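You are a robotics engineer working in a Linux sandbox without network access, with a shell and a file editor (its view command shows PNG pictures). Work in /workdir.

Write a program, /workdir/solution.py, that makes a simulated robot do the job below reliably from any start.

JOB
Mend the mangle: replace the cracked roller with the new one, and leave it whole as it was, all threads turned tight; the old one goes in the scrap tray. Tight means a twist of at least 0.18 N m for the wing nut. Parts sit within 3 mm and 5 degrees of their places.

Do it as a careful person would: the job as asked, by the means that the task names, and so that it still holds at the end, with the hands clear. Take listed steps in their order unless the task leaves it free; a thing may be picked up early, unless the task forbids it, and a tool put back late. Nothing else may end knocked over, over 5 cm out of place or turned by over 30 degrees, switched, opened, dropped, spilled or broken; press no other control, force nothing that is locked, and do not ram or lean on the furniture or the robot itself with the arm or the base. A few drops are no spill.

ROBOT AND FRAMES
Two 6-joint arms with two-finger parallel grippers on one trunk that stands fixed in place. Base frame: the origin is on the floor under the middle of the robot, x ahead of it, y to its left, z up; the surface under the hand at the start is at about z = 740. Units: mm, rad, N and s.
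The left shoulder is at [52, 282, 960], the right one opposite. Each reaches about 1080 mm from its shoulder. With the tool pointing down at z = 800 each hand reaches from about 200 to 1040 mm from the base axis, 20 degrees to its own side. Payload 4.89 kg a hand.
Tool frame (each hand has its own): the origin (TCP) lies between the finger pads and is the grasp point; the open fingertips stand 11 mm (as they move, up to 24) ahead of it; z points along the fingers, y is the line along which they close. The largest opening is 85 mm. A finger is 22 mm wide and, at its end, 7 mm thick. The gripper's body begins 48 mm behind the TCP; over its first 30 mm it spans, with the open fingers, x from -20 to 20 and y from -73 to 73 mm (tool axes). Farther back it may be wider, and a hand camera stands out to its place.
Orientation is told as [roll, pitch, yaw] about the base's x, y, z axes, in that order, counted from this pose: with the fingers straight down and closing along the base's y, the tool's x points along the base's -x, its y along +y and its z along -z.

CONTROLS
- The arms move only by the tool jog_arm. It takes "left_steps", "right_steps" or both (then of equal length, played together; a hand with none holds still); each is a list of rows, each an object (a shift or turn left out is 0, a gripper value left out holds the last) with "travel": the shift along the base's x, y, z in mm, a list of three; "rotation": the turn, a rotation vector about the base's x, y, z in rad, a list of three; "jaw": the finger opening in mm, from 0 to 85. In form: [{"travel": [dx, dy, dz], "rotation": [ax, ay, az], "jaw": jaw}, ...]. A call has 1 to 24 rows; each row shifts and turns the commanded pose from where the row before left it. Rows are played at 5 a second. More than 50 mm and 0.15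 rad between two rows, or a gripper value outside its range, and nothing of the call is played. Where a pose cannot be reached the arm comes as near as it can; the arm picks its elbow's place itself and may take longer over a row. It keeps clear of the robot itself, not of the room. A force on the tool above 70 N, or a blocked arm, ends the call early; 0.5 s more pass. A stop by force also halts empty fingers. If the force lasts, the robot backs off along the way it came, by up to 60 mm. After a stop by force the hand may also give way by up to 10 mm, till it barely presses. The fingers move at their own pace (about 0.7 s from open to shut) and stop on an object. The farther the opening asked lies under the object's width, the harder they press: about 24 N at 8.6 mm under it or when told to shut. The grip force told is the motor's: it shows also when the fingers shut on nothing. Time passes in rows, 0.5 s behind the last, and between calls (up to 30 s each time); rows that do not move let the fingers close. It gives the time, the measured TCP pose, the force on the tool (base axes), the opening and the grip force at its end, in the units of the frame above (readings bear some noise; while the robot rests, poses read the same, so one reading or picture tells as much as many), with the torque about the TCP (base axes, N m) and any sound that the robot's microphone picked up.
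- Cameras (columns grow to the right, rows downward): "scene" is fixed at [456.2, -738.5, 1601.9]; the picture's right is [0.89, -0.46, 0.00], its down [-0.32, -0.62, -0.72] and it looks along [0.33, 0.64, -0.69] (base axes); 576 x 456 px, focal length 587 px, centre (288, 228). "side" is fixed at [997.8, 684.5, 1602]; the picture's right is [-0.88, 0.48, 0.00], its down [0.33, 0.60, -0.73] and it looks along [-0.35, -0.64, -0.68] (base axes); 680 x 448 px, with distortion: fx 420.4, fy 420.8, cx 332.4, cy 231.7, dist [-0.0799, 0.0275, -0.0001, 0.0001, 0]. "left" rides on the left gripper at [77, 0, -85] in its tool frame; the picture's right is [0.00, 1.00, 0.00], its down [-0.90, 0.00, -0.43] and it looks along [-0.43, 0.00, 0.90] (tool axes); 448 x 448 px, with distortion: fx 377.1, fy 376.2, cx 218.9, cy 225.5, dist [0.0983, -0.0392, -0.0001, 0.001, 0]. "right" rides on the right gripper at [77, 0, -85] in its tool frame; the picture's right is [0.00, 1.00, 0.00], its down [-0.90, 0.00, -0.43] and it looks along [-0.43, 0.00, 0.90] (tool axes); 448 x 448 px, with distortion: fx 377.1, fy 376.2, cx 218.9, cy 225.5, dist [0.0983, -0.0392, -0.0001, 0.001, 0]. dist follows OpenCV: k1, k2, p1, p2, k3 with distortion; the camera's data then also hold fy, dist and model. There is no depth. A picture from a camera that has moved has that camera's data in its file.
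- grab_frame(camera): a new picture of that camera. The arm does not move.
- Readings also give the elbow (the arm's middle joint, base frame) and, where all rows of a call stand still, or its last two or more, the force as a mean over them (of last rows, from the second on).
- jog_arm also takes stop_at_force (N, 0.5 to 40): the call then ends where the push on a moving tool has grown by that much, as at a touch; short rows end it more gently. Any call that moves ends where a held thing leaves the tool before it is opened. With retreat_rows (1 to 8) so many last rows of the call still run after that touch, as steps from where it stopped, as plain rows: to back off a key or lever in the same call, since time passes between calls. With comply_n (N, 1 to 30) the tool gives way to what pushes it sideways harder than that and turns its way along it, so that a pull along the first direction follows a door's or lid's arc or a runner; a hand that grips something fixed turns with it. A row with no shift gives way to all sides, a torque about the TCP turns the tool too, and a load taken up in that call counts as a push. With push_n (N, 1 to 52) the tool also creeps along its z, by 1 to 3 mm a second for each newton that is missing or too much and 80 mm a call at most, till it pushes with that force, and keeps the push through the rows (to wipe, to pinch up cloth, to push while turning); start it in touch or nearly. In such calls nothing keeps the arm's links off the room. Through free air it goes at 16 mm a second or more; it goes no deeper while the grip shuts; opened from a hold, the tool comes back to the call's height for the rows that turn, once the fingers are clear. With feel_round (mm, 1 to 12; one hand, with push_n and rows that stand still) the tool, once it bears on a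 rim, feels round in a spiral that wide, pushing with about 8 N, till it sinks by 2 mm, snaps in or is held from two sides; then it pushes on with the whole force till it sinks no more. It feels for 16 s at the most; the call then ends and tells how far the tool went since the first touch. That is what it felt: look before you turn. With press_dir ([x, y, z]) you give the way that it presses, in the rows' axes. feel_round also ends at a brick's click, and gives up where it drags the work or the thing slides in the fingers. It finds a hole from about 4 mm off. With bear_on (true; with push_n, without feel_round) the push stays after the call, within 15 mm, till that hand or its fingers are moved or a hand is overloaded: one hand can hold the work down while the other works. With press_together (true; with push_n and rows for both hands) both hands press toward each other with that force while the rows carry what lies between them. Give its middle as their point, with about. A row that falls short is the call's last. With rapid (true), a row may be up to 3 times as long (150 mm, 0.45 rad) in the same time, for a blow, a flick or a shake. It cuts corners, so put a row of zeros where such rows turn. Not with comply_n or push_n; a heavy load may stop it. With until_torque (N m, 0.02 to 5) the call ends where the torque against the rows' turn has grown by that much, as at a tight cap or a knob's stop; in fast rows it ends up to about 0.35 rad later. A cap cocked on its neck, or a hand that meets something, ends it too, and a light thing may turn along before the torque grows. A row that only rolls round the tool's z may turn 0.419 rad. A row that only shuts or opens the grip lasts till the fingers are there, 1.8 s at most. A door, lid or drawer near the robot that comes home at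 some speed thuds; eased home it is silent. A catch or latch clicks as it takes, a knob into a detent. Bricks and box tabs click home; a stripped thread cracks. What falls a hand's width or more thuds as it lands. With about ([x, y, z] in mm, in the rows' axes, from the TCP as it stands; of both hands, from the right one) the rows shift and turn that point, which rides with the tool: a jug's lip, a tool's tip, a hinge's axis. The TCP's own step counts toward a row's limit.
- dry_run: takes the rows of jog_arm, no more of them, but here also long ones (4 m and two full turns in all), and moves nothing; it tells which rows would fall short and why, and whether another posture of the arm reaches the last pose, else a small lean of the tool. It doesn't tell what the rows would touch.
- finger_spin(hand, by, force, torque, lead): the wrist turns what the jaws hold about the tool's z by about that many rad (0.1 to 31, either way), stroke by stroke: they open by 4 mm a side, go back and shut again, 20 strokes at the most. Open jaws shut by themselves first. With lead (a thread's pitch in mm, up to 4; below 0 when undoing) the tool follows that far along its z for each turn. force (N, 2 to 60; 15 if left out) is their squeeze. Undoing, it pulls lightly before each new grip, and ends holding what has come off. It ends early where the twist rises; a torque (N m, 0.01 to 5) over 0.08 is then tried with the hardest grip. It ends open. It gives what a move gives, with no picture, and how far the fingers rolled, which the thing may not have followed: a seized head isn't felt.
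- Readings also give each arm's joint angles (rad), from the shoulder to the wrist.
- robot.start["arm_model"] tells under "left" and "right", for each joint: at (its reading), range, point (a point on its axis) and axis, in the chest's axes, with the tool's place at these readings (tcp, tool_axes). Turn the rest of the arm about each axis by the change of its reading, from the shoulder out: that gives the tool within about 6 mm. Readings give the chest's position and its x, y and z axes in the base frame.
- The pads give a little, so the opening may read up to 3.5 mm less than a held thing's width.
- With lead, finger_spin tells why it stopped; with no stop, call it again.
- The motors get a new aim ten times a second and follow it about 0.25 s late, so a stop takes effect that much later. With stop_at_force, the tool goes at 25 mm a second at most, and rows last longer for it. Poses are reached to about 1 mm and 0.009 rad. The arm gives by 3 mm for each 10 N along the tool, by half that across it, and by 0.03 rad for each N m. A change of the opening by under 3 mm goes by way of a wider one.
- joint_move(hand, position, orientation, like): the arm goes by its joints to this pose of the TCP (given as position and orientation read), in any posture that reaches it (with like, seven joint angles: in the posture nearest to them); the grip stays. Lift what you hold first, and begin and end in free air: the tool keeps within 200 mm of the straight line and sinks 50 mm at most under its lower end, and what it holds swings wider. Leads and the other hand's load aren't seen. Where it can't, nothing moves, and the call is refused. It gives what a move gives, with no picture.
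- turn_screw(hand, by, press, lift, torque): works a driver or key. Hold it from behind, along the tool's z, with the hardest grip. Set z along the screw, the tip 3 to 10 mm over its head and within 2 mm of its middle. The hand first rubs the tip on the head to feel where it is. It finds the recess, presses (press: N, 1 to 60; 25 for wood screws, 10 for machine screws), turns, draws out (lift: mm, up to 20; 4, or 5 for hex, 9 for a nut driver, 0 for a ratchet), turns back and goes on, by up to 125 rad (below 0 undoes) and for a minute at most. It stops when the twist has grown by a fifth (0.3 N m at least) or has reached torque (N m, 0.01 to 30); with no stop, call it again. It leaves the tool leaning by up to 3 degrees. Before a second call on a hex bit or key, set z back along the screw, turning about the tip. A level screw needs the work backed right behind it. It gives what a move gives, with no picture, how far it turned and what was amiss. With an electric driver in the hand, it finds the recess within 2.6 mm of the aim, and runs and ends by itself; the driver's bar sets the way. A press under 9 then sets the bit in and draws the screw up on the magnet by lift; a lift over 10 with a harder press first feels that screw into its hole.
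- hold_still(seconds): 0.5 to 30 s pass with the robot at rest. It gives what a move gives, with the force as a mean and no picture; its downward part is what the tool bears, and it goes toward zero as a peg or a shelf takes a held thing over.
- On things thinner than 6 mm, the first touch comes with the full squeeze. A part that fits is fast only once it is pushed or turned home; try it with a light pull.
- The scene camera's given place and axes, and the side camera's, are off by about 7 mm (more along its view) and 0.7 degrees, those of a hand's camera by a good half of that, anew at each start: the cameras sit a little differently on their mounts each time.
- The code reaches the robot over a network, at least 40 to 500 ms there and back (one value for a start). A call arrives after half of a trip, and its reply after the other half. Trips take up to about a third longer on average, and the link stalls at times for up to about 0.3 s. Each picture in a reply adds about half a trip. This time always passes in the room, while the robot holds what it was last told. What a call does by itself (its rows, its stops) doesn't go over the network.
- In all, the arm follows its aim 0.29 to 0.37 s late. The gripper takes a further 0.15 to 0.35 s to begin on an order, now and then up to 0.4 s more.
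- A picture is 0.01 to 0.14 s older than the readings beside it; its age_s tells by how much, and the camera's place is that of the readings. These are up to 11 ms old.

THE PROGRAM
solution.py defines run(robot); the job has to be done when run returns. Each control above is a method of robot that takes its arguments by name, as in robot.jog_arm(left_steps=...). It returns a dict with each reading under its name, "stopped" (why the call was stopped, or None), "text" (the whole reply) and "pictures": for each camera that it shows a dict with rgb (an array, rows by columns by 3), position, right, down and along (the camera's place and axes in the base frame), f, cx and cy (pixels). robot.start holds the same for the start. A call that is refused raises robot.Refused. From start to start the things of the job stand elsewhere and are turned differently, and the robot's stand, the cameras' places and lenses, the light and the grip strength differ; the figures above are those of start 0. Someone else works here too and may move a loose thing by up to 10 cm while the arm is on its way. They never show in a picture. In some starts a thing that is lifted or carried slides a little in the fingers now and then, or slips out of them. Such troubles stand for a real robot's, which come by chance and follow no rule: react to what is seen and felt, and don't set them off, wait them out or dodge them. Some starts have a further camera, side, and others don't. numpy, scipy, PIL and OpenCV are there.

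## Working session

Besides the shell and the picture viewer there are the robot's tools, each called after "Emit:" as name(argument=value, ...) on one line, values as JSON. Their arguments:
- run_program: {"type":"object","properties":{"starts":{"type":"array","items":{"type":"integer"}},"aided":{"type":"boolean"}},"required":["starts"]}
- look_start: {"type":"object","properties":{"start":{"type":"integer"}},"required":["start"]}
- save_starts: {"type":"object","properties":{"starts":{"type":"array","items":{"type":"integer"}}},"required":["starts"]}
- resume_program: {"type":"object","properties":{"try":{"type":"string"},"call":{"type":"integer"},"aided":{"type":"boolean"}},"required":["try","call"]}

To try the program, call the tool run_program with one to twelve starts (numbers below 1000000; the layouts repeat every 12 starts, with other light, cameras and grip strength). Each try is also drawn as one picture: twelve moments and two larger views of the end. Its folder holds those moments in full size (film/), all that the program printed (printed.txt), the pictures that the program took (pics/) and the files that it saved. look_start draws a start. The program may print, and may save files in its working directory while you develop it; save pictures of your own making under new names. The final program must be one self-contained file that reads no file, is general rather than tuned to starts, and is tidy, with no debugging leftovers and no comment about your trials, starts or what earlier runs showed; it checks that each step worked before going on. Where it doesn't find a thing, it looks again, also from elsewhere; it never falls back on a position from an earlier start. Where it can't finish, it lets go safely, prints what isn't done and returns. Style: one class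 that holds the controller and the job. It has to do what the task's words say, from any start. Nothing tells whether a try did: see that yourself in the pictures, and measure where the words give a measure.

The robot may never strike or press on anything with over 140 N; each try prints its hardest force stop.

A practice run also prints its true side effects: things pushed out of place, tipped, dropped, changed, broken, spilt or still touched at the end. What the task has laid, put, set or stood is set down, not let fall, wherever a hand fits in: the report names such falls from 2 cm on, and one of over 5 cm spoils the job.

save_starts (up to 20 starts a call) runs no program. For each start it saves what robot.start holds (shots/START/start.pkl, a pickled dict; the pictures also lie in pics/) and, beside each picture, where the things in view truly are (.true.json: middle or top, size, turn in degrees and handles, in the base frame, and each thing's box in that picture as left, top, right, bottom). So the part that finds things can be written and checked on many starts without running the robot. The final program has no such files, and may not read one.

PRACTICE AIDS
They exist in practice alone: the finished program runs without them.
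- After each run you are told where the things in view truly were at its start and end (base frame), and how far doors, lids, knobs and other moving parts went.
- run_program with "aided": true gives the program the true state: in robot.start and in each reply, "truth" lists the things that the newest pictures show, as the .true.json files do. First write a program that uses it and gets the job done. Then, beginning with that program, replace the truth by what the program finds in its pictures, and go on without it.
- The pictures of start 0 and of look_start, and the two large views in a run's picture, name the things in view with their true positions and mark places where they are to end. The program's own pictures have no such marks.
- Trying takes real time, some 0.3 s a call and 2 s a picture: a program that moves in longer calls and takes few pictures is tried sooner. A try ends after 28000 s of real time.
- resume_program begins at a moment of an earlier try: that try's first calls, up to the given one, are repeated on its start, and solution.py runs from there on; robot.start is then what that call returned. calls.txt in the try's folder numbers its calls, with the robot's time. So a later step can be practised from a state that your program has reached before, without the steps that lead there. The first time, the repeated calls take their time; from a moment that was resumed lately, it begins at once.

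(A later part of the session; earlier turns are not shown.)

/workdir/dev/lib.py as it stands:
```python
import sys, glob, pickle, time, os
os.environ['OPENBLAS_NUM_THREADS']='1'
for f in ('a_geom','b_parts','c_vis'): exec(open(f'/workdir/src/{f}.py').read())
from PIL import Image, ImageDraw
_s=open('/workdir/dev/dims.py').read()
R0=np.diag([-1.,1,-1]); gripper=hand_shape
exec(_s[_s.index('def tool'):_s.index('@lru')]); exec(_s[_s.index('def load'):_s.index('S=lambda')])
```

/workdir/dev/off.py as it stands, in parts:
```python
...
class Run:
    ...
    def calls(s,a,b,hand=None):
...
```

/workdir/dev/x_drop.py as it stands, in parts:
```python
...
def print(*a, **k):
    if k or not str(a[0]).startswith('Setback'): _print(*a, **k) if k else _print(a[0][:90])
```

```bash
cd /workdir && sed -n 781,1142p src/d_job.py
```

```text
        hand = thing.hand
        if plan:
            self.travel(hand, raised(plan[2], 25) @ grip.pose)
        self.creep(hand, raised(self.tool(hand), self.table - self.tool(hand)[2, 3]), 5, 2)
        self.release(hand, grip.opening)

    def lower_into_seat(self, thing, goal):
        """Hold the thing over its seat, line it up by sight and lower it; feel round for the way in if it catches."""
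        hand = thing.hand
        hover = self.table + STUD_TOP + 14 - lowest(thing.shape, goal)
        self.travel(hand, raised(goal, hover) @ inverse(thing.in_hand))
        for _ in range(3):
            self.measure_load(thing)
            aim = goal @ inverse(thing.in_hand)
            if (self.clearance(hand_shape(thing.grip.width, True), aim, thing) < -1
                    or self.room_above(hand, aim) < hover):
                raise Setback(f"the {thing.name} lies askew in the fingers")
            self.settle(hand, raised(aim, hover - 8))
            self.creep(hand, raised(aim, -4), 5)
            for attempt in range(4):
                if thing.pose[2, 3] < goal[2, 3] + 1.8:
                    return
                if attempt == 0:
                    self.creep(hand, raised(aim, -4), 7)
                elif attempt < 3:
                    self.play(hand, [{}] * 4, push_n=6, feel_round=4, press_dir=[0, 0, -1])
            self.lift(thing)
            self.move(hand, raised(aim, hover))
        raise Setback(f"the {thing.name} does not go into its seat")

    # ------------------------------------------------------------ the wing nuts

    def is_on_stud(self, thing):
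        if thing.pieces is not NUT:
            return False
        offset = place_of(thing.pose) - place_of(self.seat(thing))
        return length(offset[:2]) < 3 and abs(offset[2]) < 12 and thing.pose[2, 2] > 0.9

    def wrist_roll(self, hand):
        """The upright tool's yaw, counted from the middle of the wrist's range."""
        tool = self.tool(hand)
        return self.yaw_and_tilt(hand, tool)[0] - self.bearing(hand, place_of(tool))

    def roll(self, hand, angle, pitch=0.0, step=0.32, **options):
        """Roll the upright tool, along a thread if a pitch is given; False if that was cut short."""
        count = int(abs(angle) / step) + 1
        travel = angle * (pitch / (2 * PI) * Z - self.wobble[hand])
        try:
            return self.play(hand, [{"rotation": [0, 0, angle / count], "travel": (travel / count).tolist()}] * count,
                             **options)
        except self.robot.Refused:
            if step < 0.15:
                raise
            return self.roll(hand, angle, pitch, 0.14, **options)

    def regrip(self, hand, angle, point):
        """Let go of the nut, roll on clear of its wings and take it again with the TCP at the point.

        The tool wobbles a little as it rolls; that is learned here and taken off the rolls to come."""
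        self.set_jaw(hand, WINGS_CLEAR)
        start = place_of(self.tool(hand))
        if angle and not self.roll(hand, angle):
            raise Setback(f"the {hand} hand was held up")
        self.wobble[hand][:2] += 0.05 * angle * (place_of(self.tool(hand)) - start)[:2]
        self.play(hand, [{"travel": (0.8 * (point - place_of(self.tool(hand)))).tolist()}, {"jaw": 0}])
        if not EMPTY < self.opening(hand) < 9:
            raise Setback("the grip on the wing nut missed")

    def is_loose(self, hand):
        """Whether the nut in the fingers follows a light pull."""
        start = self.tool(hand)
        self.creep(hand, raised(start, 8), 6, 2)
        return self.tool(hand)[2, 3] > start[2, 3] + 2.5

    def unscrew(self, nut):
        """Turn the held nut up its stud by half turns, till a light pull finds it free."""
        hand, nut.hand, nut.tight = nut.hand, None, False
        home = place_of(self.seat(nut) @ nut.grip.pose)
        height = nut.pose[2, 3] - self.seat(nut)[2, 3]
        for _ in range(48):
            if height > THREAD - 1 and self.is_loose(hand):
                nut.hand = hand
                self.follow_load(nut)
                return
            angle = PI / 2 - self.wrist_roll(hand)
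            if angle < 0.5:
                self.regrip(hand, -PI, home + min(height, THREAD) * Z)
            elif self.roll(hand, angle, PITCH, until_torque=0.25 if height > 1.5 else 0.9):
                height += PITCH * angle / (2 * PI)
            else:
                break
        raise Setback("the wing nut does not come off")

    def catch_thread(self, nut):
        """Press the nut on its stud and turn it in without letting go; then try it with a light pull."""
        hand, seat = nut.hand, self.seat(nut)
        poses = [seat @ turn(-angle * Z) @ inverse(seat) @ self.tool(hand) for angle in np.linspace(0, PI, 24)]
        self.play(hand, rows_along(poses), push_n=4, press_dir=[0, 0, -1], until_torque=0.25)
        if self.is_loose(hand):
            raise Setback("the wing nut did not catch its thread")

    def tighten(self, hand):
        """Turn on in small steps; True once two steps in a row have met the full twist."""
        twists = [0]
        while self.wrist_roll(hand) > -2.5 and self.opening(hand) < 12:
            self.play(hand, [{"rotation": [0, 0, -0.05]}])
            twists.append(self.state[hand + "_moment"][2])
            if min(twists[-2:]) > TIGHT:
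                return True
        return False

    def screw_down(self, nut):
        """Turn the held nut down its stud by half turns, slowly near the end, till it is tight."""
        hand, nut.hand = nut.hand, None
        home = place_of(self.seat(nut) @ nut.grip.pose)
        height = min(nut.pose[2, 3] - self.seat(nut)[2, 3], THREAD - PITCH / 2)
        self.set_jaw(hand, WINGS_CLEAR)
        self.withdraw(OTHER[hand])
        self.settle(hand, shift(home + height * Z) @ turn(self.yaw_and_tilt(hand, self.tool(hand))[0] * Z) @ DOWN)
        for _ in range(20):
            self.regrip(hand, PI if self.wrist_roll(hand) < -1 else 0, home + max(PITCH / 2, height) * Z)
            angle = -PI / 2 - self.wrist_roll(hand)
            height += PITCH * angle / (2 * PI)
            if not self.roll(hand, angle, PITCH, 0.32 if height > 1.2 else 0.135, until_torque=0.18):
                nut.tight = self.tighten(hand)
                break
        nut.pose = self.tool(hand) @ inverse(nut.grip.pose)
        self.release(hand, WINGS_CLEAR)

    # ------------------------------------------------------------ the job

    def is_off(self, thing):
        """Whether the thing lies clear of the mangle."""
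        local = transform(inverse(self.mangle) @ thing.pose, thing.shape.points)
        return local[:, 2].max() < 70 and not (np.abs(local[:, :2]) < (30, 125)).all(axis=1).any()

    def is_laid_aside(self, thing):
        return self.is_off(thing) and not self.is_in_tray(thing.pose)

    def is_scrapped(self, thing):
        self.locate(self.tray)
        ends = transform(inverse(self.tray.pose) @ thing.pose, [126 * Y, -126 * Y])
        return (np.abs(ends) < (32, 143, 32)).all()

    def is_seated(self, thing):
        seat = self.seat(thing)
        if thing.pieces is NUT:
            return thing.tight and length(place_of(thing.pose) - place_of(seat)) < 2
        return length(place_of(thing.pose) - place_of(seat)) < 2.8 and apart(thing, thing.pose, seat) < 4

    def take_off(self, thing):
        if not self.shift_to(thing, self.table_goals(thing, [(1 - up[2], up) for up in thing.ups])):
            self.make_room(thing)

    def scrap(self, thing):
        bed = self.tray.pose @ shift(25 * Z)
        if not (self.shift_to(thing, [(0, bed), (0, bed @ HALF_TURN)])
                or self.shift_to(thing, self.table_goals(thing, [(0, Z)], place_of(bed) - 250 * X))):
            self.make_room(thing)

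    def put_in(self, thing):
        """Fit the part, or else bring it a step nearer to a pose from which it can be fitted."""
        seat = self.seat(thing)
        plan = self.plan(thing, [(0, seat), (0 if thing is self.new else 0.6, seat @ HALF_TURN)], thing.fitting_grips)
        if not plan:
            self.set_upright(thing)
            return
        hand, grip, goal = plan
        self.grasp(hand, thing, grip)
        self.lift(thing)
        self.lower_into_seat(thing, goal)
        thing.pose = goal
        self.release(hand, grip.opening)

    def screw_on(self, nut):
        """Fit the nut, or else bring it a step nearer to that; one that is tight but not home comes off again."""
        if nut.tight:
            self.take_off(nut)
            return
        top = raised(self.seat(nut), THREAD)
        plan = self.plan(nut, [(0, top), (0, top @ HALF_TURN)], nut.fitting_grips)
        if not plan:
            self.set_upright(nut)
            return
        hand, grip, _ = plan
        self.grasp(hand, nut, grip)
        if not self.is_on_stud(nut):
            point = place_of(top @ grip.pose)
            wound_up = shift(point) @ turn((self.bearing(hand, point) + PI / 2) * Z) @ DOWN
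            self.lift(nut)
            self.lower_into_seat(nut, wound_up @ inverse(grip.pose))
            self.catch_thread(nut)
        self.screw_down(nut)

    def set_upright(self, thing):
        """Lay the thing down nearer to upright, or else move it to where there is room for that."""
        now = self.same_way_up(thing)
        stages = sorted(self.table_goals(thing, [(0, now)]), key=lambda stage: stage[0])
        if now[2] < 0.9 and thing.is_long:
            if self.hand_over(thing):
                return
        elif now[2] < 0.9:
            goals = self.table_goals(thing, [(1 - up[2], up if up[2] > 0.9 else unit(up + 0.35 * now))
                                             for up in thing.ups if up[2] > now[2] + 0.5])
            useful = (stage for stage in stages if self.plan(changed(thing, pose=stage[1]), goals, thing.all_grips))
            if self.shift_to(thing, goals) or self.shift_to(thing, list(islice(useful, 4))):
                return
        if not self.shift_to(thing, stages):
            self.make_room(thing)

    def meetings(self, thing):
        """Ways for both hands to hold the thing in the air: (pose, giver, its grips, taker's grip from the top)."""
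        middle = self.on_table(sum(self.bases.values()) / 2)
        ways = []
        for (ahead, height), quarter, tip, side, giver in product(((430, 250), (380, 320)), range(4),
                                                                  (PI / 2 * X, PI / 4 * Y), BOTH, HANDS):
            pose = shift(middle + (ahead, 0, height)) @ turn(quarter * PI / 2 * Z) @ turn(side * tip)
            inward = {hand: [grip for grip in thing.all_grips
                             if (pose @ grip.pose)[:3, 2] @ unit(-SIDE[hand] * Y - Z) > 0.97
                             and np.isfinite(self.strain(hand, pose @ grip.pose))] for hand in HANDS}
            ways += [(self.strain(OTHER[giver], pose @ grip.pose) + grip.cost + 3 * grip.pose[2, 2] + height / 200,
                      pose, giver, inward[giver], grip) for grip in inward[OTHER[giver]] if grip.pose[2, 2] < -0.65]
        for _, pose, giver, grips, second in sorted(ways, key=lambda way: way[0]):
            shape = hand_shape(second.opening, True)
            grips = [grip for grip in grips if (thing.pose @ grip.pose)[2, 2] < -0.55
                     and gap(hand_shape(grip.opening, True), grip.pose, shape, second.pose) > 12]
            if (grips and lowest(hand_shape(second.width), second.pose) > lowest(thing.shape, np.eye(4))
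                    and gap(shape, second.pose, thing.shape, np.eye(4)) > 2
                    and self.clearance(shape, pose @ second.pose, thing) > 20):
                yield pose, giver, grips, second

    def hand_over(self, thing):
        """Turn a long part upright in the air, by passing it from hand to hand; False if there is no way."""
        goals = self.table_goals(thing, [(0, Z)])
        for pose, giver, grips, second in islice(self.meetings(thing), 24):
            taker = OTHER[giver]
            fetch = self.plan(thing, [(0, pose)], grips, [giver])
            lay = fetch and self.plan(changed(thing, pose=pose, hand=taker), goals, [second])
            if lay:
                break
        else:
            return False
        first = fetch[1]
        self.grasp(giver, thing, first)
        self.lift(thing)
        self.travel(giver, pose @ first.pose)
        self.measure_load(thing)
        self.withdraw(taker)
        thing.hand = None
        try:
            self.move(taker, backed(thing.pose @ second.pose, 150), jaw=second.opening)
            self.move(taker, self.run_in(taker, thing.pose @ second.pose), step=20)
            self.close_in(taker, thing, second)
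        finally:
            thing.hand = thing.hand or giver
        self.release(giver, first.opening)
        self.move(giver, backed(self.tool(giver), 100))
        self.withdraw(giver)
        self.set_down(thing, lay[2])
        return True

    def shove(self, thing):
        """Push the thing along the table with shut fingers to where it can be gripped; False if there is no way."""
        goals = self.table_goals(thing, [(0, self.same_way_up(thing))])
        middle, fist = self.on_table(place_of(thing.pose)), hand_shape(4, True)
        hand, corners = self.nearer_hand(middle), transform(thing.pose, thing.shape.corners) - middle
        snug = min(0, self.clearance(thing.shape, thing.pose, thing)) - 1.5
        distances, step = ((170, 110, 60), PI / 2) if thing.is_long else ((60, 30), PI / 12)
        yaws = np.arctan2(thing.pose[1, 1], thing.pose[0, 1]) + np.arange(0, 2 * PI, step)
        self.withdraw(OTHER[hand])
        for far, lean, yaw, quarter in product(distances, (0, 0.5, -0.5), yaws, range(4)):
            way = turn(yaw * Z)[:3, 0]
            slides = [shift(way * part) for part in range(0, far + 21, 10)]
            tool = backed(turn(lean * way) @ turn((yaw + quarter * PI / 2) * Z) @ DOWN, 20)
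            start = shift(middle + (min(corners @ way) - 19) * way + (3 - lowest(fist, tool)) * Z) @ tool
            end = slides[-1] @ start
            stops = [raised(start, HIGH), backed(start, RUN_IN), start, end, backed(end, RUN_IN)]
            if (np.isfinite(self.strain(hand, start) + self.strain(hand, end))
                    and self.headroom[cell_of(middle + way * (far + max(corners @ way)))] > 10
                    and all(self.clearance(thing.shape, slide @ thing.pose, thing) > snug for slide in slides)
                    and all(self.clearance(fist, pose, thing) > 2 for pose in self.path(hand, stops, 20))
                    and self.plan(changed(thing, pose=shift(way * far) @ thing.pose), goals, thing.all_grips)
                    and self.can_reach(hand, stops[1:])):
                self.travel(hand, stops[1], jaw=4)
                if self.creep(hand, start, 5):
                    self.creep(hand, end, 8)
                self.move(hand, backed(shift(-5 * way) @ self.tool(hand), RUN_IN), step=15)
                return True
        return False

    def make_room(self, thing):
        """The thing can't be gripped well where it lies: pinch or push it out of there, or move its neighbour away."""
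        def move_away(part, grips):
            return self.shift_to(part, self.table_goals(part, [(0, self.same_way_up(part))]), grips)

        def distance(part):
            return gap(thing.shape, thing.pose, part.shape, part.pose)

        if not thing.is_long and not self.is_aloft(thing.pose) and move_away(thing, pinches(thing)):
            return
        loose = [part for part in self.things if part is not thing and part.parking and part.pose is not None
                 and self.is_off(part) and distance(part) < 50]
        for part in sorted(loose, key=distance):
            self.locate(part)
            if move_away(part, part.all_grips):
                return
        thing.doubts.append(place_of(thing.pose))
        if self.is_aloft(thing.pose) or not self.shove(thing):
            raise Setback(f"there is no way to take hold of the {thing.name}")

    def recover(self):
        """After a setback, lay down what the hands still hold and take them clear."""
        for _, hand in product(range(3), HANDS):
            thing, opening = self.load(hand), round(self.opening(hand))
            try:
                if thing:
                    thing.grip = changed(thing.grip, width=opening, least=0)
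                    self.lift(thing)
                    self.put_aside(thing)
                elif not self.is_free(hand, self.tool(hand), opening, 3):
                    self.release(hand, min(85, max(30, opening + 16)))
                self.withdraw(hand)
            except (Setback, self.robot.Refused) as setback:
                print(f"Setback: {setback}.")

    def see_to(self, thing, step, is_done):
        """Look at the thing and work on it, till it is seen to be done."""
        for _ in range(20):
            try:
                self.locate(thing)
                if is_done(thing):
                    return
                step(thing)
            except (Setback, self.robot.Refused) as setback:
                print(f"Setback: {setback}.")
                self.recover()
        raise RuntimeError(f"the {thing.name} would not go where it should")

    def mend(self):
        stack = [*self.blocks, self.spring, self.bar]
        steps = [(f"take off the {part.name}", part, self.take_off, self.is_laid_aside)
                 for part in reversed(stack + self.nuts)]
        steps += [("put the cracked roller in the scrap tray", self.old, self.scrap, self.is_scrapped)]
        steps += [(f"fit the {part.name}", part, self.put_in, self.is_seated) for part in [self.new] + stack]
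        steps += [("screw on the wing nut", nut, self.screw_on, self.is_seated) for nut in self.nuts]
        steps += [("check the scrap tray", self.old, self.scrap, self.is_scrapped)]
        try:
            self.survey()
            while steps:
                self.see_to(*steps[0][1:])
                steps.pop(0)
            print("The mangle is mended.")
        except Exception as reason:
            print(f"Stopped: {reason}. Not done: {'; '.join(step[0] for step in steps)}.")
            self.recover()
        for hand in HANDS:
            with suppress(Setback, self.robot.Refused):
                self.withdraw(hand)


def run(robot):
    MangleMender(robot).mend()
```

```bash
cd /workdir && cp -r src tmp/src_034 && cat dev/ends.py && cat dev/hook.py && python dev/ends.py 034 144 145 146 147 148 149 150 151 152 153 154 155; grep -h -i "tight" runs/034_start*/log.txt | head -40
```

```text
import sys,glob
from PIL import Image, ImageDraw
run=sys.argv[1]; ss=sys.argv[2:]
ims=[]
for s in ss:
    im=Image.open(sorted(glob.glob(f'/workdir/runs/{run}_start{s}/film/*.png'))[-1]).convert('RGB'); im=im.resize((480,480*im.height//im.width)); ImageDraw.Draw(im).text((4,4),s,fill=(255,0,0)); ims.append(im)
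w,h=ims[0].size; c=3 if len(ims)<10 else 4; out=Image.new('RGB',(w*min(c,len(ims)),h*((len(ims)+c-1)//c)))
for i,im in enumerate(ims): out.paste(im,(i%c*w,i//c*h))
out.save('/workdir/tmp/a.png')


# ================= practice hook (not part of the final file)
import pickle, time, sys, traceback
_T0 = time.process_time()
def _log(*a):
    with open('log.txt', 'a') as f: print(*a, file=f)
def _p(T): return None if T is None else f"{np.round(T[:3,3],1).tolist()} yaw{np.degrees(np.arctan2(T[1,1],T[0,1])):.1f} tilt{np.degrees(np.arccos(np.clip(T[2,2],-1,1))):.1f}"
class _Spy:
    def __init__(s, r):
        s.r = r; s.start = r.start; s.Refused = r.Refused; s.n = 0; s.pics = 0; s.truth = []; s.clock = 0; s.states = open('states.pkl', 'wb'); s.rec = open('rec.pkl', 'wb'); pickle.dump(dict(r.start), s.rec)
    def __getattr__(s, name):
        def call(**kw):
            try: out = getattr(s.r, name)(**kw)
            except s.Refused as e:
                s.n += 1; _log('   REFUSED', name, str(e)[:200]); pickle.dump((name, kw, str(e)), s.rec); raise
            s.n += 1; pickle.dump((name, kw, dict(out)), s.rec); s.rec.flush()
            s.clock = out.get('clock', s.clock)
            if name == 'grab_frame': s.pics += 1; s.truth = out.get('truth') or []
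            if name == 'dry_run':
                if 'every row' not in out['text']: _log('      dry', out['text'][:150].replace('\n', ' '))
            elif name != 'grab_frame':
                heard = [l for l in out['text'].split('\n') if l.startswith('heard')]
                h = 'right' if 'right_steps' in kw else 'left'
                if 'out of reach' in out['text']: _log('      SHORT', s.n, h, out[h + '_position'])
                if heard or out['stopped']: _log('      stop', s.n, h, (out['stopped'] or '')[:90], heard, out[h + '_position'], 'op', out[h + '_opening'], 'F', out[h + '_wrist_force'])
            return out
        return call
def _wrap(name):
    f = getattr(MangleMender, name)
    def g(self, *a, **k):
        th = next((x for x in a if isinstance(x, SimpleNamespace) and hasattr(x, 'seat')), None); r = self.robot
        tag = lambda: f"{r.clock:.0f}s c{r.n} p{r.pics} cpu{time.process_time()-_T0:.0f} {name} {th.name if th else ''}"
        if name == 'see_to': _log('==', tag(), a[1].__name__); self.stage = getattr(self, 'stage', -1) + 1; _dump(self, 'see_to')
        if name == 'locate': _dump(self, 'locate')
        try: out = f(self, *a, **k)
        except Setback as e:
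            if not hasattr(e, 'seen'): e.seen = 1; _log('  SETBACK', tag(), e)
            raise
        if name == 'rank': _log('      rank', f'p{r.pics}', len(a[1]), [(round(float(m), 2), np.round(p[:3, 3]).astype(int).tolist(), round(np.degrees(np.arccos(np.clip(p[2, 2], -1, 1))))) for m, p in out[:3]])
        elif name == 'tighten': _log('      tighten', out, self.state[a[0] + '_moment'], self.opening(a[0]), self.state[a[0] + '_grip_force'])
        elif name == 'plan': _log('   ', tag(), out and (out[0], out[1].width, _p(th.pose @ out[1].pose), '->', _p(out[2] @ out[1].pose)))
        elif name in ('calibrate', 'find_mangle', 'survey', 'fine_tune'): _log('   ', tag(), _p(self.mangle), np.round(_S[-8:], 2).tolist())
        elif name != 'see_to':
            t = ''
            if name in ('locate', 'confirm', 'measure_load'):
                c = [x for x in r.truth if x['name'] == th.name]
                if c:
                    x = min(c, key=lambda x: length(np.array(x['centre']) - th.pose[:3, 3])); t = f"err {np.round(th.pose[:3,3]-x['centre'],1).tolist()} true yaw{x['yaw']} tilt{x['tilt']}"
                t += f' sup {_S[-1]:.2f}'
            _log('   ', tag(), _p(th.pose), t)
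        return out
    setattr(MangleMender, name, g)
for _n in 'see_to rank fine_tune tighten plan calibrate find_mangle survey locate confirm measure_load catch_thread close_in make_room shove lift set_down put_aside lower_into_seat unscrew screw_down hand_over'.split():
    if hasattr(MangleMender, _n): _wrap(_n)
def _dump(job, tag):
    d = {k: v for k, v in vars(job).items() if k in ('mounts', 'given_mounts', 'table', 'table_colours', 'mangle', 'bases', 'stage')}
    if tag != 'pic': d.update(bare=job.bare, headroom=job.headroom.astype(np.float32))
    d['state'] = {k: v for k, v in job.state.items() if k != 'pictures'}
    pickle.dump((tag, job.robot.n, job.robot.pics, d, [p for _, p in job.fixtures], [{k: getattr(t, k) for k in ('pose', 'hand', 'in_hand', 'grip', 'misses', 'tight', 'doubts', 'patience', 'wary')} for t in job.things]), job.robot.states); job.robot.states.flush()
def _restore(job, rec):
    vars(job).update(rec[3])
    job.fixtures = list(zip((job.frame, job.studs, job.crank), rec[4]))
    for t, d in zip(job.things, rec[5]): vars(t).update(d)
_picture = MangleMender.picture
def _pic(self, hand):
    v = _picture(self, hand); _dump(self, 'pic'); return v
MangleMender.picture = _pic
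_S = []; _support = support
def support(*a, **k):
    _S.append(float(_support(*a, **k))); return _S[-1]
def run(robot):
    spy = _Spy(robot)
    if '_RESUME' in globals():
        import base64, zlib
        first, rec = pickle.loads(zlib.decompress(base64.b64decode(_RESUME))); spy.start = first
        job = MangleMender(spy); _restore(job, rec); spy.n, spy.pics = rec[1:3]; job.survey = lambda: None
        see, skip = job.see_to, [job.stage]; job.stage -= 1
        def see_to(*a):
            skip[0] -= 1
            if skip[0] < 0: return see(*a)
        job.see_to = see_to
    else: job = MangleMender(spy)
    if '_extra' in globals(): _extra(job)
    try: job.mend()
    except Exception: _log(traceback.format_exc()); print('CRASH')
    _log('END', spy.clock, spy.n, spy.pics, time.process_time() - _T0)
      tighten True [-0.15, 0.09, 0.41] 4.6 25.4
      tighten True [0.0, -0.03, 0.46] 4.6 25.4
      tighten True [-0.13, 0.13, 0.38] 4.5 21.5
      tighten True [-0.11, -0.04, 0.47] 4.4 21.8
      tighten True [-0.16, 0.15, 0.39] 4.3 24.4
      tighten True [-0.23, 0.06, 0.39] 4.2 25.0
      tighten True [0.02, -0.07, 0.43] 4.4 33.5
      tighten True [0.19, -0.11, 0.43] 4.3 33.5
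      tighten True [0.04, -0.01, 0.36] 4.3 34.7
      tighten True [-0.25, 0.09, 0.42] 4.4 34.4
      tighten True [0.13, -0.09, 0.45] 4.8 22.6
      tighten True [-0.11, -0.02, 0.42] 4.4 22.8
      tighten True [-0.18, 0.13, 0.38] 4.7 32.8
      tighten True [0.1, -0.01, 0.46] 4.4 33.2
      tighten True [0.06, -0.07, 0.42] 4.4 27.6
      tighten True [0.16, -0.03, 0.4] 4.3 27.4
      tighten True [-0.15, 0.1, 0.46] 4.5 33.0
      tighten True [-0.05, 0.05, 0.4] 4.5 33.5
      tighten True [-0.01, 0.01, 0.4] 4.3 32.2
      tighten True [0.11, -0.06, 0.47] 4.4 33.0
      tighten True [0.06, -0.06, 0.44] 4.4 21.0
      tighten True [0.06, -0.09, 0.36] 4.3 20.7
      tighten True [0.06, -0.04, 0.39] 4.3 34.1
      tighten True [-0.28, 0.07, 0.46] 4.5 34.8
```

View /workdir/tmp/a.png

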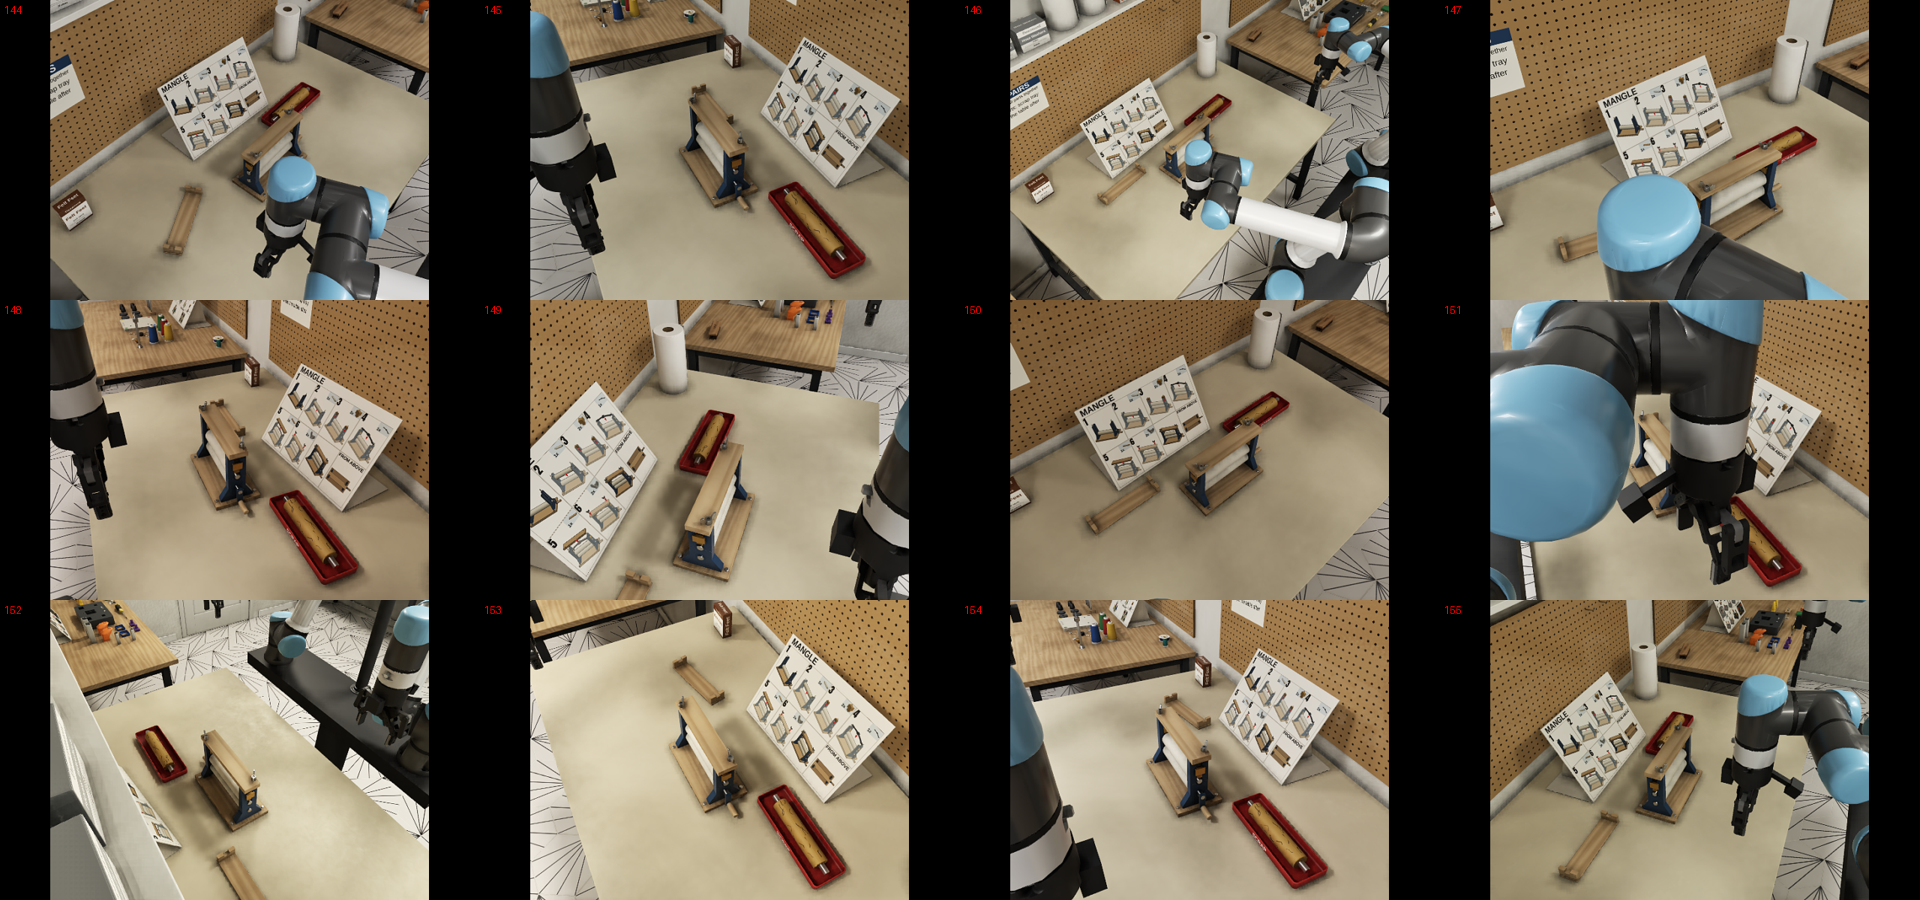

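```bash
cd /workdir && cat dev/off.py && grep -n -E "close_in|lift|set_down|SETBACK|make_room" runs/033_start138/log.txt | tail -40
```

```text
exec(open('/workdir/dev/lib.py').read()); exec(open('/workdir/src/d_job.py').read())
_h=open('/workdir/dev/hook.py').read(); exec(_h[_h.index('def _restore'):_h.index('_picture =')]); exec(_h[_h.index('def _p('):_h.index('class _Spy')])
np.set_printoptions(precision=2,suppress=True,linewidth=200)
def loadall(f):
    out=[]
    with open(f,'rb') as h:
        while True:
            try: out.append(pickle.load(h))
            except Exception: return out
class Run:
    def __init__(s,name):
        s.dir='/workdir/runs/'+name; s.rec=loadall(s.dir+'/rec.pkl'); s.states=loadall(s.dir+'/states.pkl')
        s.pics=[r for r in s.rec[1:] if r[0]=='grab_frame']; s.ps=[x for x in s.states if x[0]=='pic']; s.p0=s.ps[0][2]
    def job(s,p):
        first=s.rec[0] if 'arm_model' in s.rec[0] and {'left','right'}<=set(s.rec[0].get('pictures',{})) else pickle.load(open('/workdir/shots/0/start.pkl','rb'))
        job=MangleMender(SimpleNamespace(start=first,Refused=KeyError,grab_frame=lambda camera:s.pics[p-s.p0][2]))
        for x in s.states:
            if x[0]!='pic' and x[2]<p: vars(job).update(x[3])
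        _restore(job,s.ps[p-s.p0]); return job
    def view(s,p,mounts=None):
        job=s.job(p); r=s.pics[p-s.p0]; h=r[1]['camera']
        if mounts: job.mounts=mounts
        v=job.picture(h); v.rgb=r[2]['pictures'][h]['rgb']; v.truth=r[2].get('truth'); v.job=job; return v
    def show(s,ps,cols=3,scale=1,**k):
        ims=[]
        for p in ps:
            v=s.view(p); im=draw(v,v.job.others(None),scale,**k); ImageDraw.Draw(im).text((3,3),f'p{p} {v.hand}',fill=(255,0,0)); ims.append(im)
        save(ims,cols)
    def calls(s,a,b,hand=None):
        off=s.ps[0][1]-[i for i,r in enumerate(s.rec) if i and r[0]=='grab_frame'][0]
        for n in range(a,b+1):
            r=s.rec[n-off]
            if isinstance(r[2],str): print(n,'REFUSED',r[2]); continue
            if r[0] not in('jog_arm','hold_still'): continue
            h=hand or ('left' if 'left_steps' in r[1] else 'right'); rows=r[1].get(h+'_steps',[]); o=r[2]
            print(n,h[0],len(rows),np.sum([x.get('travel',[0,0,0]) for x in rows],0).round(1).tolist(),{k[:5]:v for k,v in r[1].items() if 'steps' not in k},(o['stopped'] or '')[11:17],o[h+'_position'],o[h+'_orientation'],o[h+'_opening'],o[h+'_wrist_force'],o[h+'_moment'][2],'SHORT' if 'out of reach' in o['text'] else '')
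145:  SETBACK 786s c402 p62 cpu102 lift new roller the new roller slipped
157:    830s c431 p69 cpu112 close_in new roller [651.5, 256.5, 760.4] yaw35.2 tilt0.0 
158:    832s c432 p69 cpu112 lift new roller [652.3, 256.4, 799.8] yaw35.2 tilt0.3 
173:    894s c467 p76 cpu118 close_in bearing block [566.7, 245.9, 758.4] yaw94.5 tilt0.0 
174:    895s c468 p76 cpu118 lift bearing block [566.3, 246.1, 767.2] yaw94.5 tilt0.2 
185:    946s c500 p82 cpu120 close_in bearing block [569.5, -340.2, 758.4] yaw89.8 tilt0.0 
186:    947s c501 p82 cpu120 lift bearing block [569.5, -340.0, 765.2] yaw89.9 tilt0.1 
199:    994s c530 p88 cpu122 close_in leaf spring [629.0, -110.4, 752.6] yaw89.9 tilt0.0 
200:    995s c531 p88 cpu122 lift leaf spring [628.6, -110.5, 760.2] yaw89.9 tilt0.3 
212:    1039s c560 p94 cpu124 close_in top bar [509.7, -58.3, 747.6] yaw89.9 tilt0.0 
213:    1040s c561 p94 cpu124 lift top bar [510.4, -58.4, 755.5] yaw90.3 tilt0.2 
225:    1083s c588 p100 cpu127 close_in wing nut [685.4, 315.2, 750.6] yaw-125.8 tilt0.0 
226:    1084s c589 p100 cpu127 lift wing nut [684.9, 315.6, 758.7] yaw-125.9 tilt0.4 
243:    1264s c678 p106 cpu130 close_in wing nut [689.2, -398.7, 750.6] yaw89.6 tilt0.0 
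244:    1266s c679 p106 cpu130 lift wing nut [689.4, -398.5, 757.7] yaw89.5 tilt0.2 
246:  SETBACK 1272s c681 p106 cpu131 lower_into_seat wing nut the wing nut slipped
288:    1514s c806 p141 cpu213 close_in cracked roller [922.2, -358.9, 764.4] yaw89.7 tilt0.0 
289:    1517s c807 p141 cpu213 lift cracked roller [921.4, -358.1, 820.8] yaw89.5 tilt0.1 
291:    1533s c812 p141 cpu213 set_down cracked roller [579.2, -140.7, 760.7] yaw90.0 tilt0.0 
292:    1533s c812 p141 cpu213 make_room wing nut [920.8, -465.6, 771.0] yaw85.8 tilt21.0 
305:    1610s c846 p149 cpu242 close_in wing nut [876.2, -371.2, 750.6] yaw91.6 tilt0.0 
306:    1613s c847 p149 cpu242 lift wing nut [875.8, -370.9, 782.8] yaw91.5 tilt0.4 
308:    1626s c852 p149 cpu242 set_down wing nut [691.3, -400.3, 755.2] yaw90.1 tilt0.3 
309:    1626s c852 p149 cpu242 make_room wing nut [691.3, -400.3, 755.2] yaw90.1 tilt0.3 
393:    2159s c1124 p228 cpu411 close_in wing nut [507.0, -346.3, 746.5] yaw166.8 tilt97.0 
396:  SETBACK 2167s c1129 p228 cpu411 lift wing nut the wing nut slipped
414:    2210s c1162 p234 cpu421 close_in wing nut [526.2, -299.2, 746.5] yaw157.6 tilt97.0 
415:    2212s c1163 p234 cpu421 lift wing nut [526.7, -299.9, 753.9] yaw157.6 tilt96.9 
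419:  SETBACK 2220s c1167 p234 cpu421 set_down wing nut something is in the way under the wing nut
420:    2221s c1168 p234 cpu421 lift wing nut [689.4, -399.7, 777.3] yaw90.2 tilt96.8 
431:    2262s c1193 p238 cpu426 close_in wing nut [658.4, -423.4, 746.5] yaw155.4 tilt97.0 
433:  SETBACK 2265s c1195 p238 cpu426 lift wing nut the wing nut slipped
442:  SETBACK 2301s c1217 p243 cpu432 confirm wing nut the wing nut is no longer where it was
453:  SETBACK 2336s c1240 p248 cpu437 close_in wing nut something is in the way at the wing nut
463:  SETBACK 2364s c1260 p252 cpu441 close_in wing nut something is in the way at the wing nut
474:  SETBACK 2397s c1280 p256 cpu447 close_in wing nut something is in the way at the wing nut
485:  SETBACK 2427s c1300 p260 cpu454 close_in wing nut something is in the way at the wing nut
493:  SETBACK 2458s c1317 p264 cpu461 confirm wing nut the wing nut is no longer where it was
587:  SETBACK 3062s c1608 p350 cpu666 close_in wing nut something is in the way at the wing nut
601:  SETBACK 3112s c1637 p357 cpu682 close_in wing nut something is in the way at the wing nut
```

```bash
cd /workdir && awk 'length>120' src/*.py; python - <<'E'
import re,ast
src=''.join(open(f'src/{n}.py').read() for n in ('a_geom','b_parts','c_vis','d_job'))
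t=ast.parse(src)
names=set()
for n in ast.walk(t):
    if isinstance(n,(ast.FunctionDef,ast.ClassDef)): names.add(n.name)
for n in t.body:
    if isinstance(n,ast.Assign):
        for x in ast.walk(n.targets[0]):
            if isinstance(x,ast.Name): names.add(x.id)
    if isinstance(n,(ast.Import,ast.ImportFrom)):
        for a in n.names: names.add(a.asname or a.name)
for n in sorted(names):
    c=len(re.findall(r'\b'+n+r'\b',src))
    if c<2: print('unused',n)
E
python -m pyflakes solution.py 2>&1 | head; cat dev/mk.sh; cat dev/x_drop.py
```

```text
unused __init__
unused run
python3.13: No module named pyflakes
#!/bin/bash
cd /workdir; cat src/a_geom.py src/b_parts.py src/c_vis.py src/d_job.py "$@" > solution.py; python -c "
import time;t=time.time();exec(open('solution.py').read());print('ok',round(time.time()-t,1))"
def _extra(job):
    rng = np.random.default_rng(int(job.state['pictures']['left']['rgb'].sum()) + _SEED)
    play, close_in, st = job.play, job.close_in, dict(left=None, n={})
    def closing(hand, th, grip):
        st['left'] = None; close_in(hand, th, grip)
        if st['n'].get(job.stage, 0) < 1 and rng.random() < _P: st['left'] = rng.uniform(10, 560)
    def playing(hand, rows, **o):
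        th = job.load(hand)
        if th and st['left'] is not None:
            for k, row in enumerate(rows):
                st['left'] -= length(np.array(row.get('travel', [0, 0, 0.])))
                if st['left'] < 0:
                    st['left'] = None; st['n'][job.stage] = st['n'].get(job.stage, 0) + 1
                    rows = rows[:k] + [dict(row, jaw=min(85, th.grip.width + 20))] + rows[k + 1:k + 4]
                    for a in range(0, len(rows), 24): job.robot.jog_arm(**{hand + '_steps': rows[a:a + 24]}, **o)
                    job.state = job.robot.jog_arm(**{hand + '_steps': [{}, {}, {'jaw': 0}]})
                    _log('  DROP', th.name, job.robot.n, job.state[hand + '_position'], job.opening(hand))
                    job.follow_load(th); return False
        return play(hand, rows, **o)
    job.play, job.close_in = playing, closing
_SEED, _P = 2, 0.55
_print = print
def print(*a, **k):
    if k or not str(a[0]).startswith('Setback'): _print(*a, **k) if k else _print(a[0][:90])
```

```bash
cd /workdir && export OMP_NUM_THREADS=1 && python - <<'E'
exec(open('dev/off.py').read())
r=Run('033_start138'); r.calls(843,853)
import re,glob,collections
# force before and after lift for each kind
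st=collections.defaultdict(list)
for d in sorted(glob.glob('runs/034_start*'))[:8]:
    r=Run(d.split('/')[1])
    off=r.ps[0][1]-[i for i,x in enumerate(r.rec) if i and x[0]=='grab_frame'][0]
    for l in open(d+'/log.txt'):
        m=re.match(r'\s+\d+s c(\d+) p\d+ cpu\d+ lift (\w+ \w+)',l)
        if m:
            n=int(m[1]); x=r.rec[n-off]
            h='left' if 'left_steps' in x[1] else 'right'
            k=n-off+1
            while r.rec[k][0]!='jog_arm' or h+'_steps' not in r.rec[k][1]: k+=1
            st[m[2]].append((x[2][h+'_wrist_force'][2], r.rec[k][2][h+'_wrist_force'][2]))
for k,v in st.items():
    v=np.array(v); print(k,len(v),v.mean(0),v.std(0),v.min(0),v.max(0))
E
```

```text
843 r 15 [-0.0, -0.7, -42.1] {'stop_': 5}  [876.9, -370.8, 773.8] [-0.002, 0.0, -1.056] 28.7 [0.1, 0.2, -0.2] -0.01 
845 r 3 [-0.7, -0.4, -3.2] {'stop_': 5}  [876.1, -370.7, 770.1] [0.007, 0.005, -1.04] 28.7 [-0.2, 0.4, 0.4] 0.02 
846 r 2 [0, 0, 0] {}  [876.2, -370.6, 770.0] [0.005, 0.005, -1.044] 3.1 [0.4, 0.2, 0.4] -0.09 
847 r 7 [0.0, 0.0, 32.0] {'stop_': 12}  [875.8, -371.0, 802.8] [0.003, 0.006, -1.04] 3.0 [-0.3, 0.2, -1.1] 0.05 
848 r 24 [-185.8, -29.0, 17.3] {}  [688.5, -398.9, 821.0] [0.0, -0.005, -1.066] 3.0 [0.7, 0.0, -2.3] -0.01 
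849 r 2 [0.0, 0.0, -27.4] {}  [690.2, -398.6, 792.8] [0.0, -0.005, -1.065] 3.0 [0.1, 0.4, -1.7] 0.0 
850 r 18 [-0.2, -1.4, -34.2] {'stop_': 5} row 13 [691.3, -400.4, 775.2] [0.002, 0.004, -1.065] 3.0 [-0.2, -0.7, 0.8] -0.01 
851 r 2 [0, 0, 0] {}  [691.3, -400.4, 775.2] [0.003, -0.002, -1.07] 29.0 [-0.4, -0.2, -0.3] -0.01 
852 r 5 [-0.2, 0.0, 55.0] {}  [691.2, -400.8, 829.7] [0.003, -0.002, -1.07] 29.0 [-0.2, 0.1, 0.7] 0.02 
wing nut 33 [-0.07 -0.25] [0.41 0.43] [-1.  -1.2] [0.7 0.5]
top bar 16 [-1.74 -1.43] [0.55 0.75] [-2.9 -2.3] [-1.   0.5]
leaf spring 18 [-1.62 -1.47] [0.48 0.52] [-2.7 -2.5] [-0.7 -0.6]
bearing block 32 [-1.15 -1.17] [0.43 0.52] [-2.  -2.1] [-0.2 -0.1]
cracked roller 8 [-4.86 -4.84] [0.43 0.41] [-5.7 -5.4] [-4.4 -4.2]
new roller 12 [-4.41 -4.36] [0.28 1.55] [-4.9 -5.9] [-4.   0.3]
```

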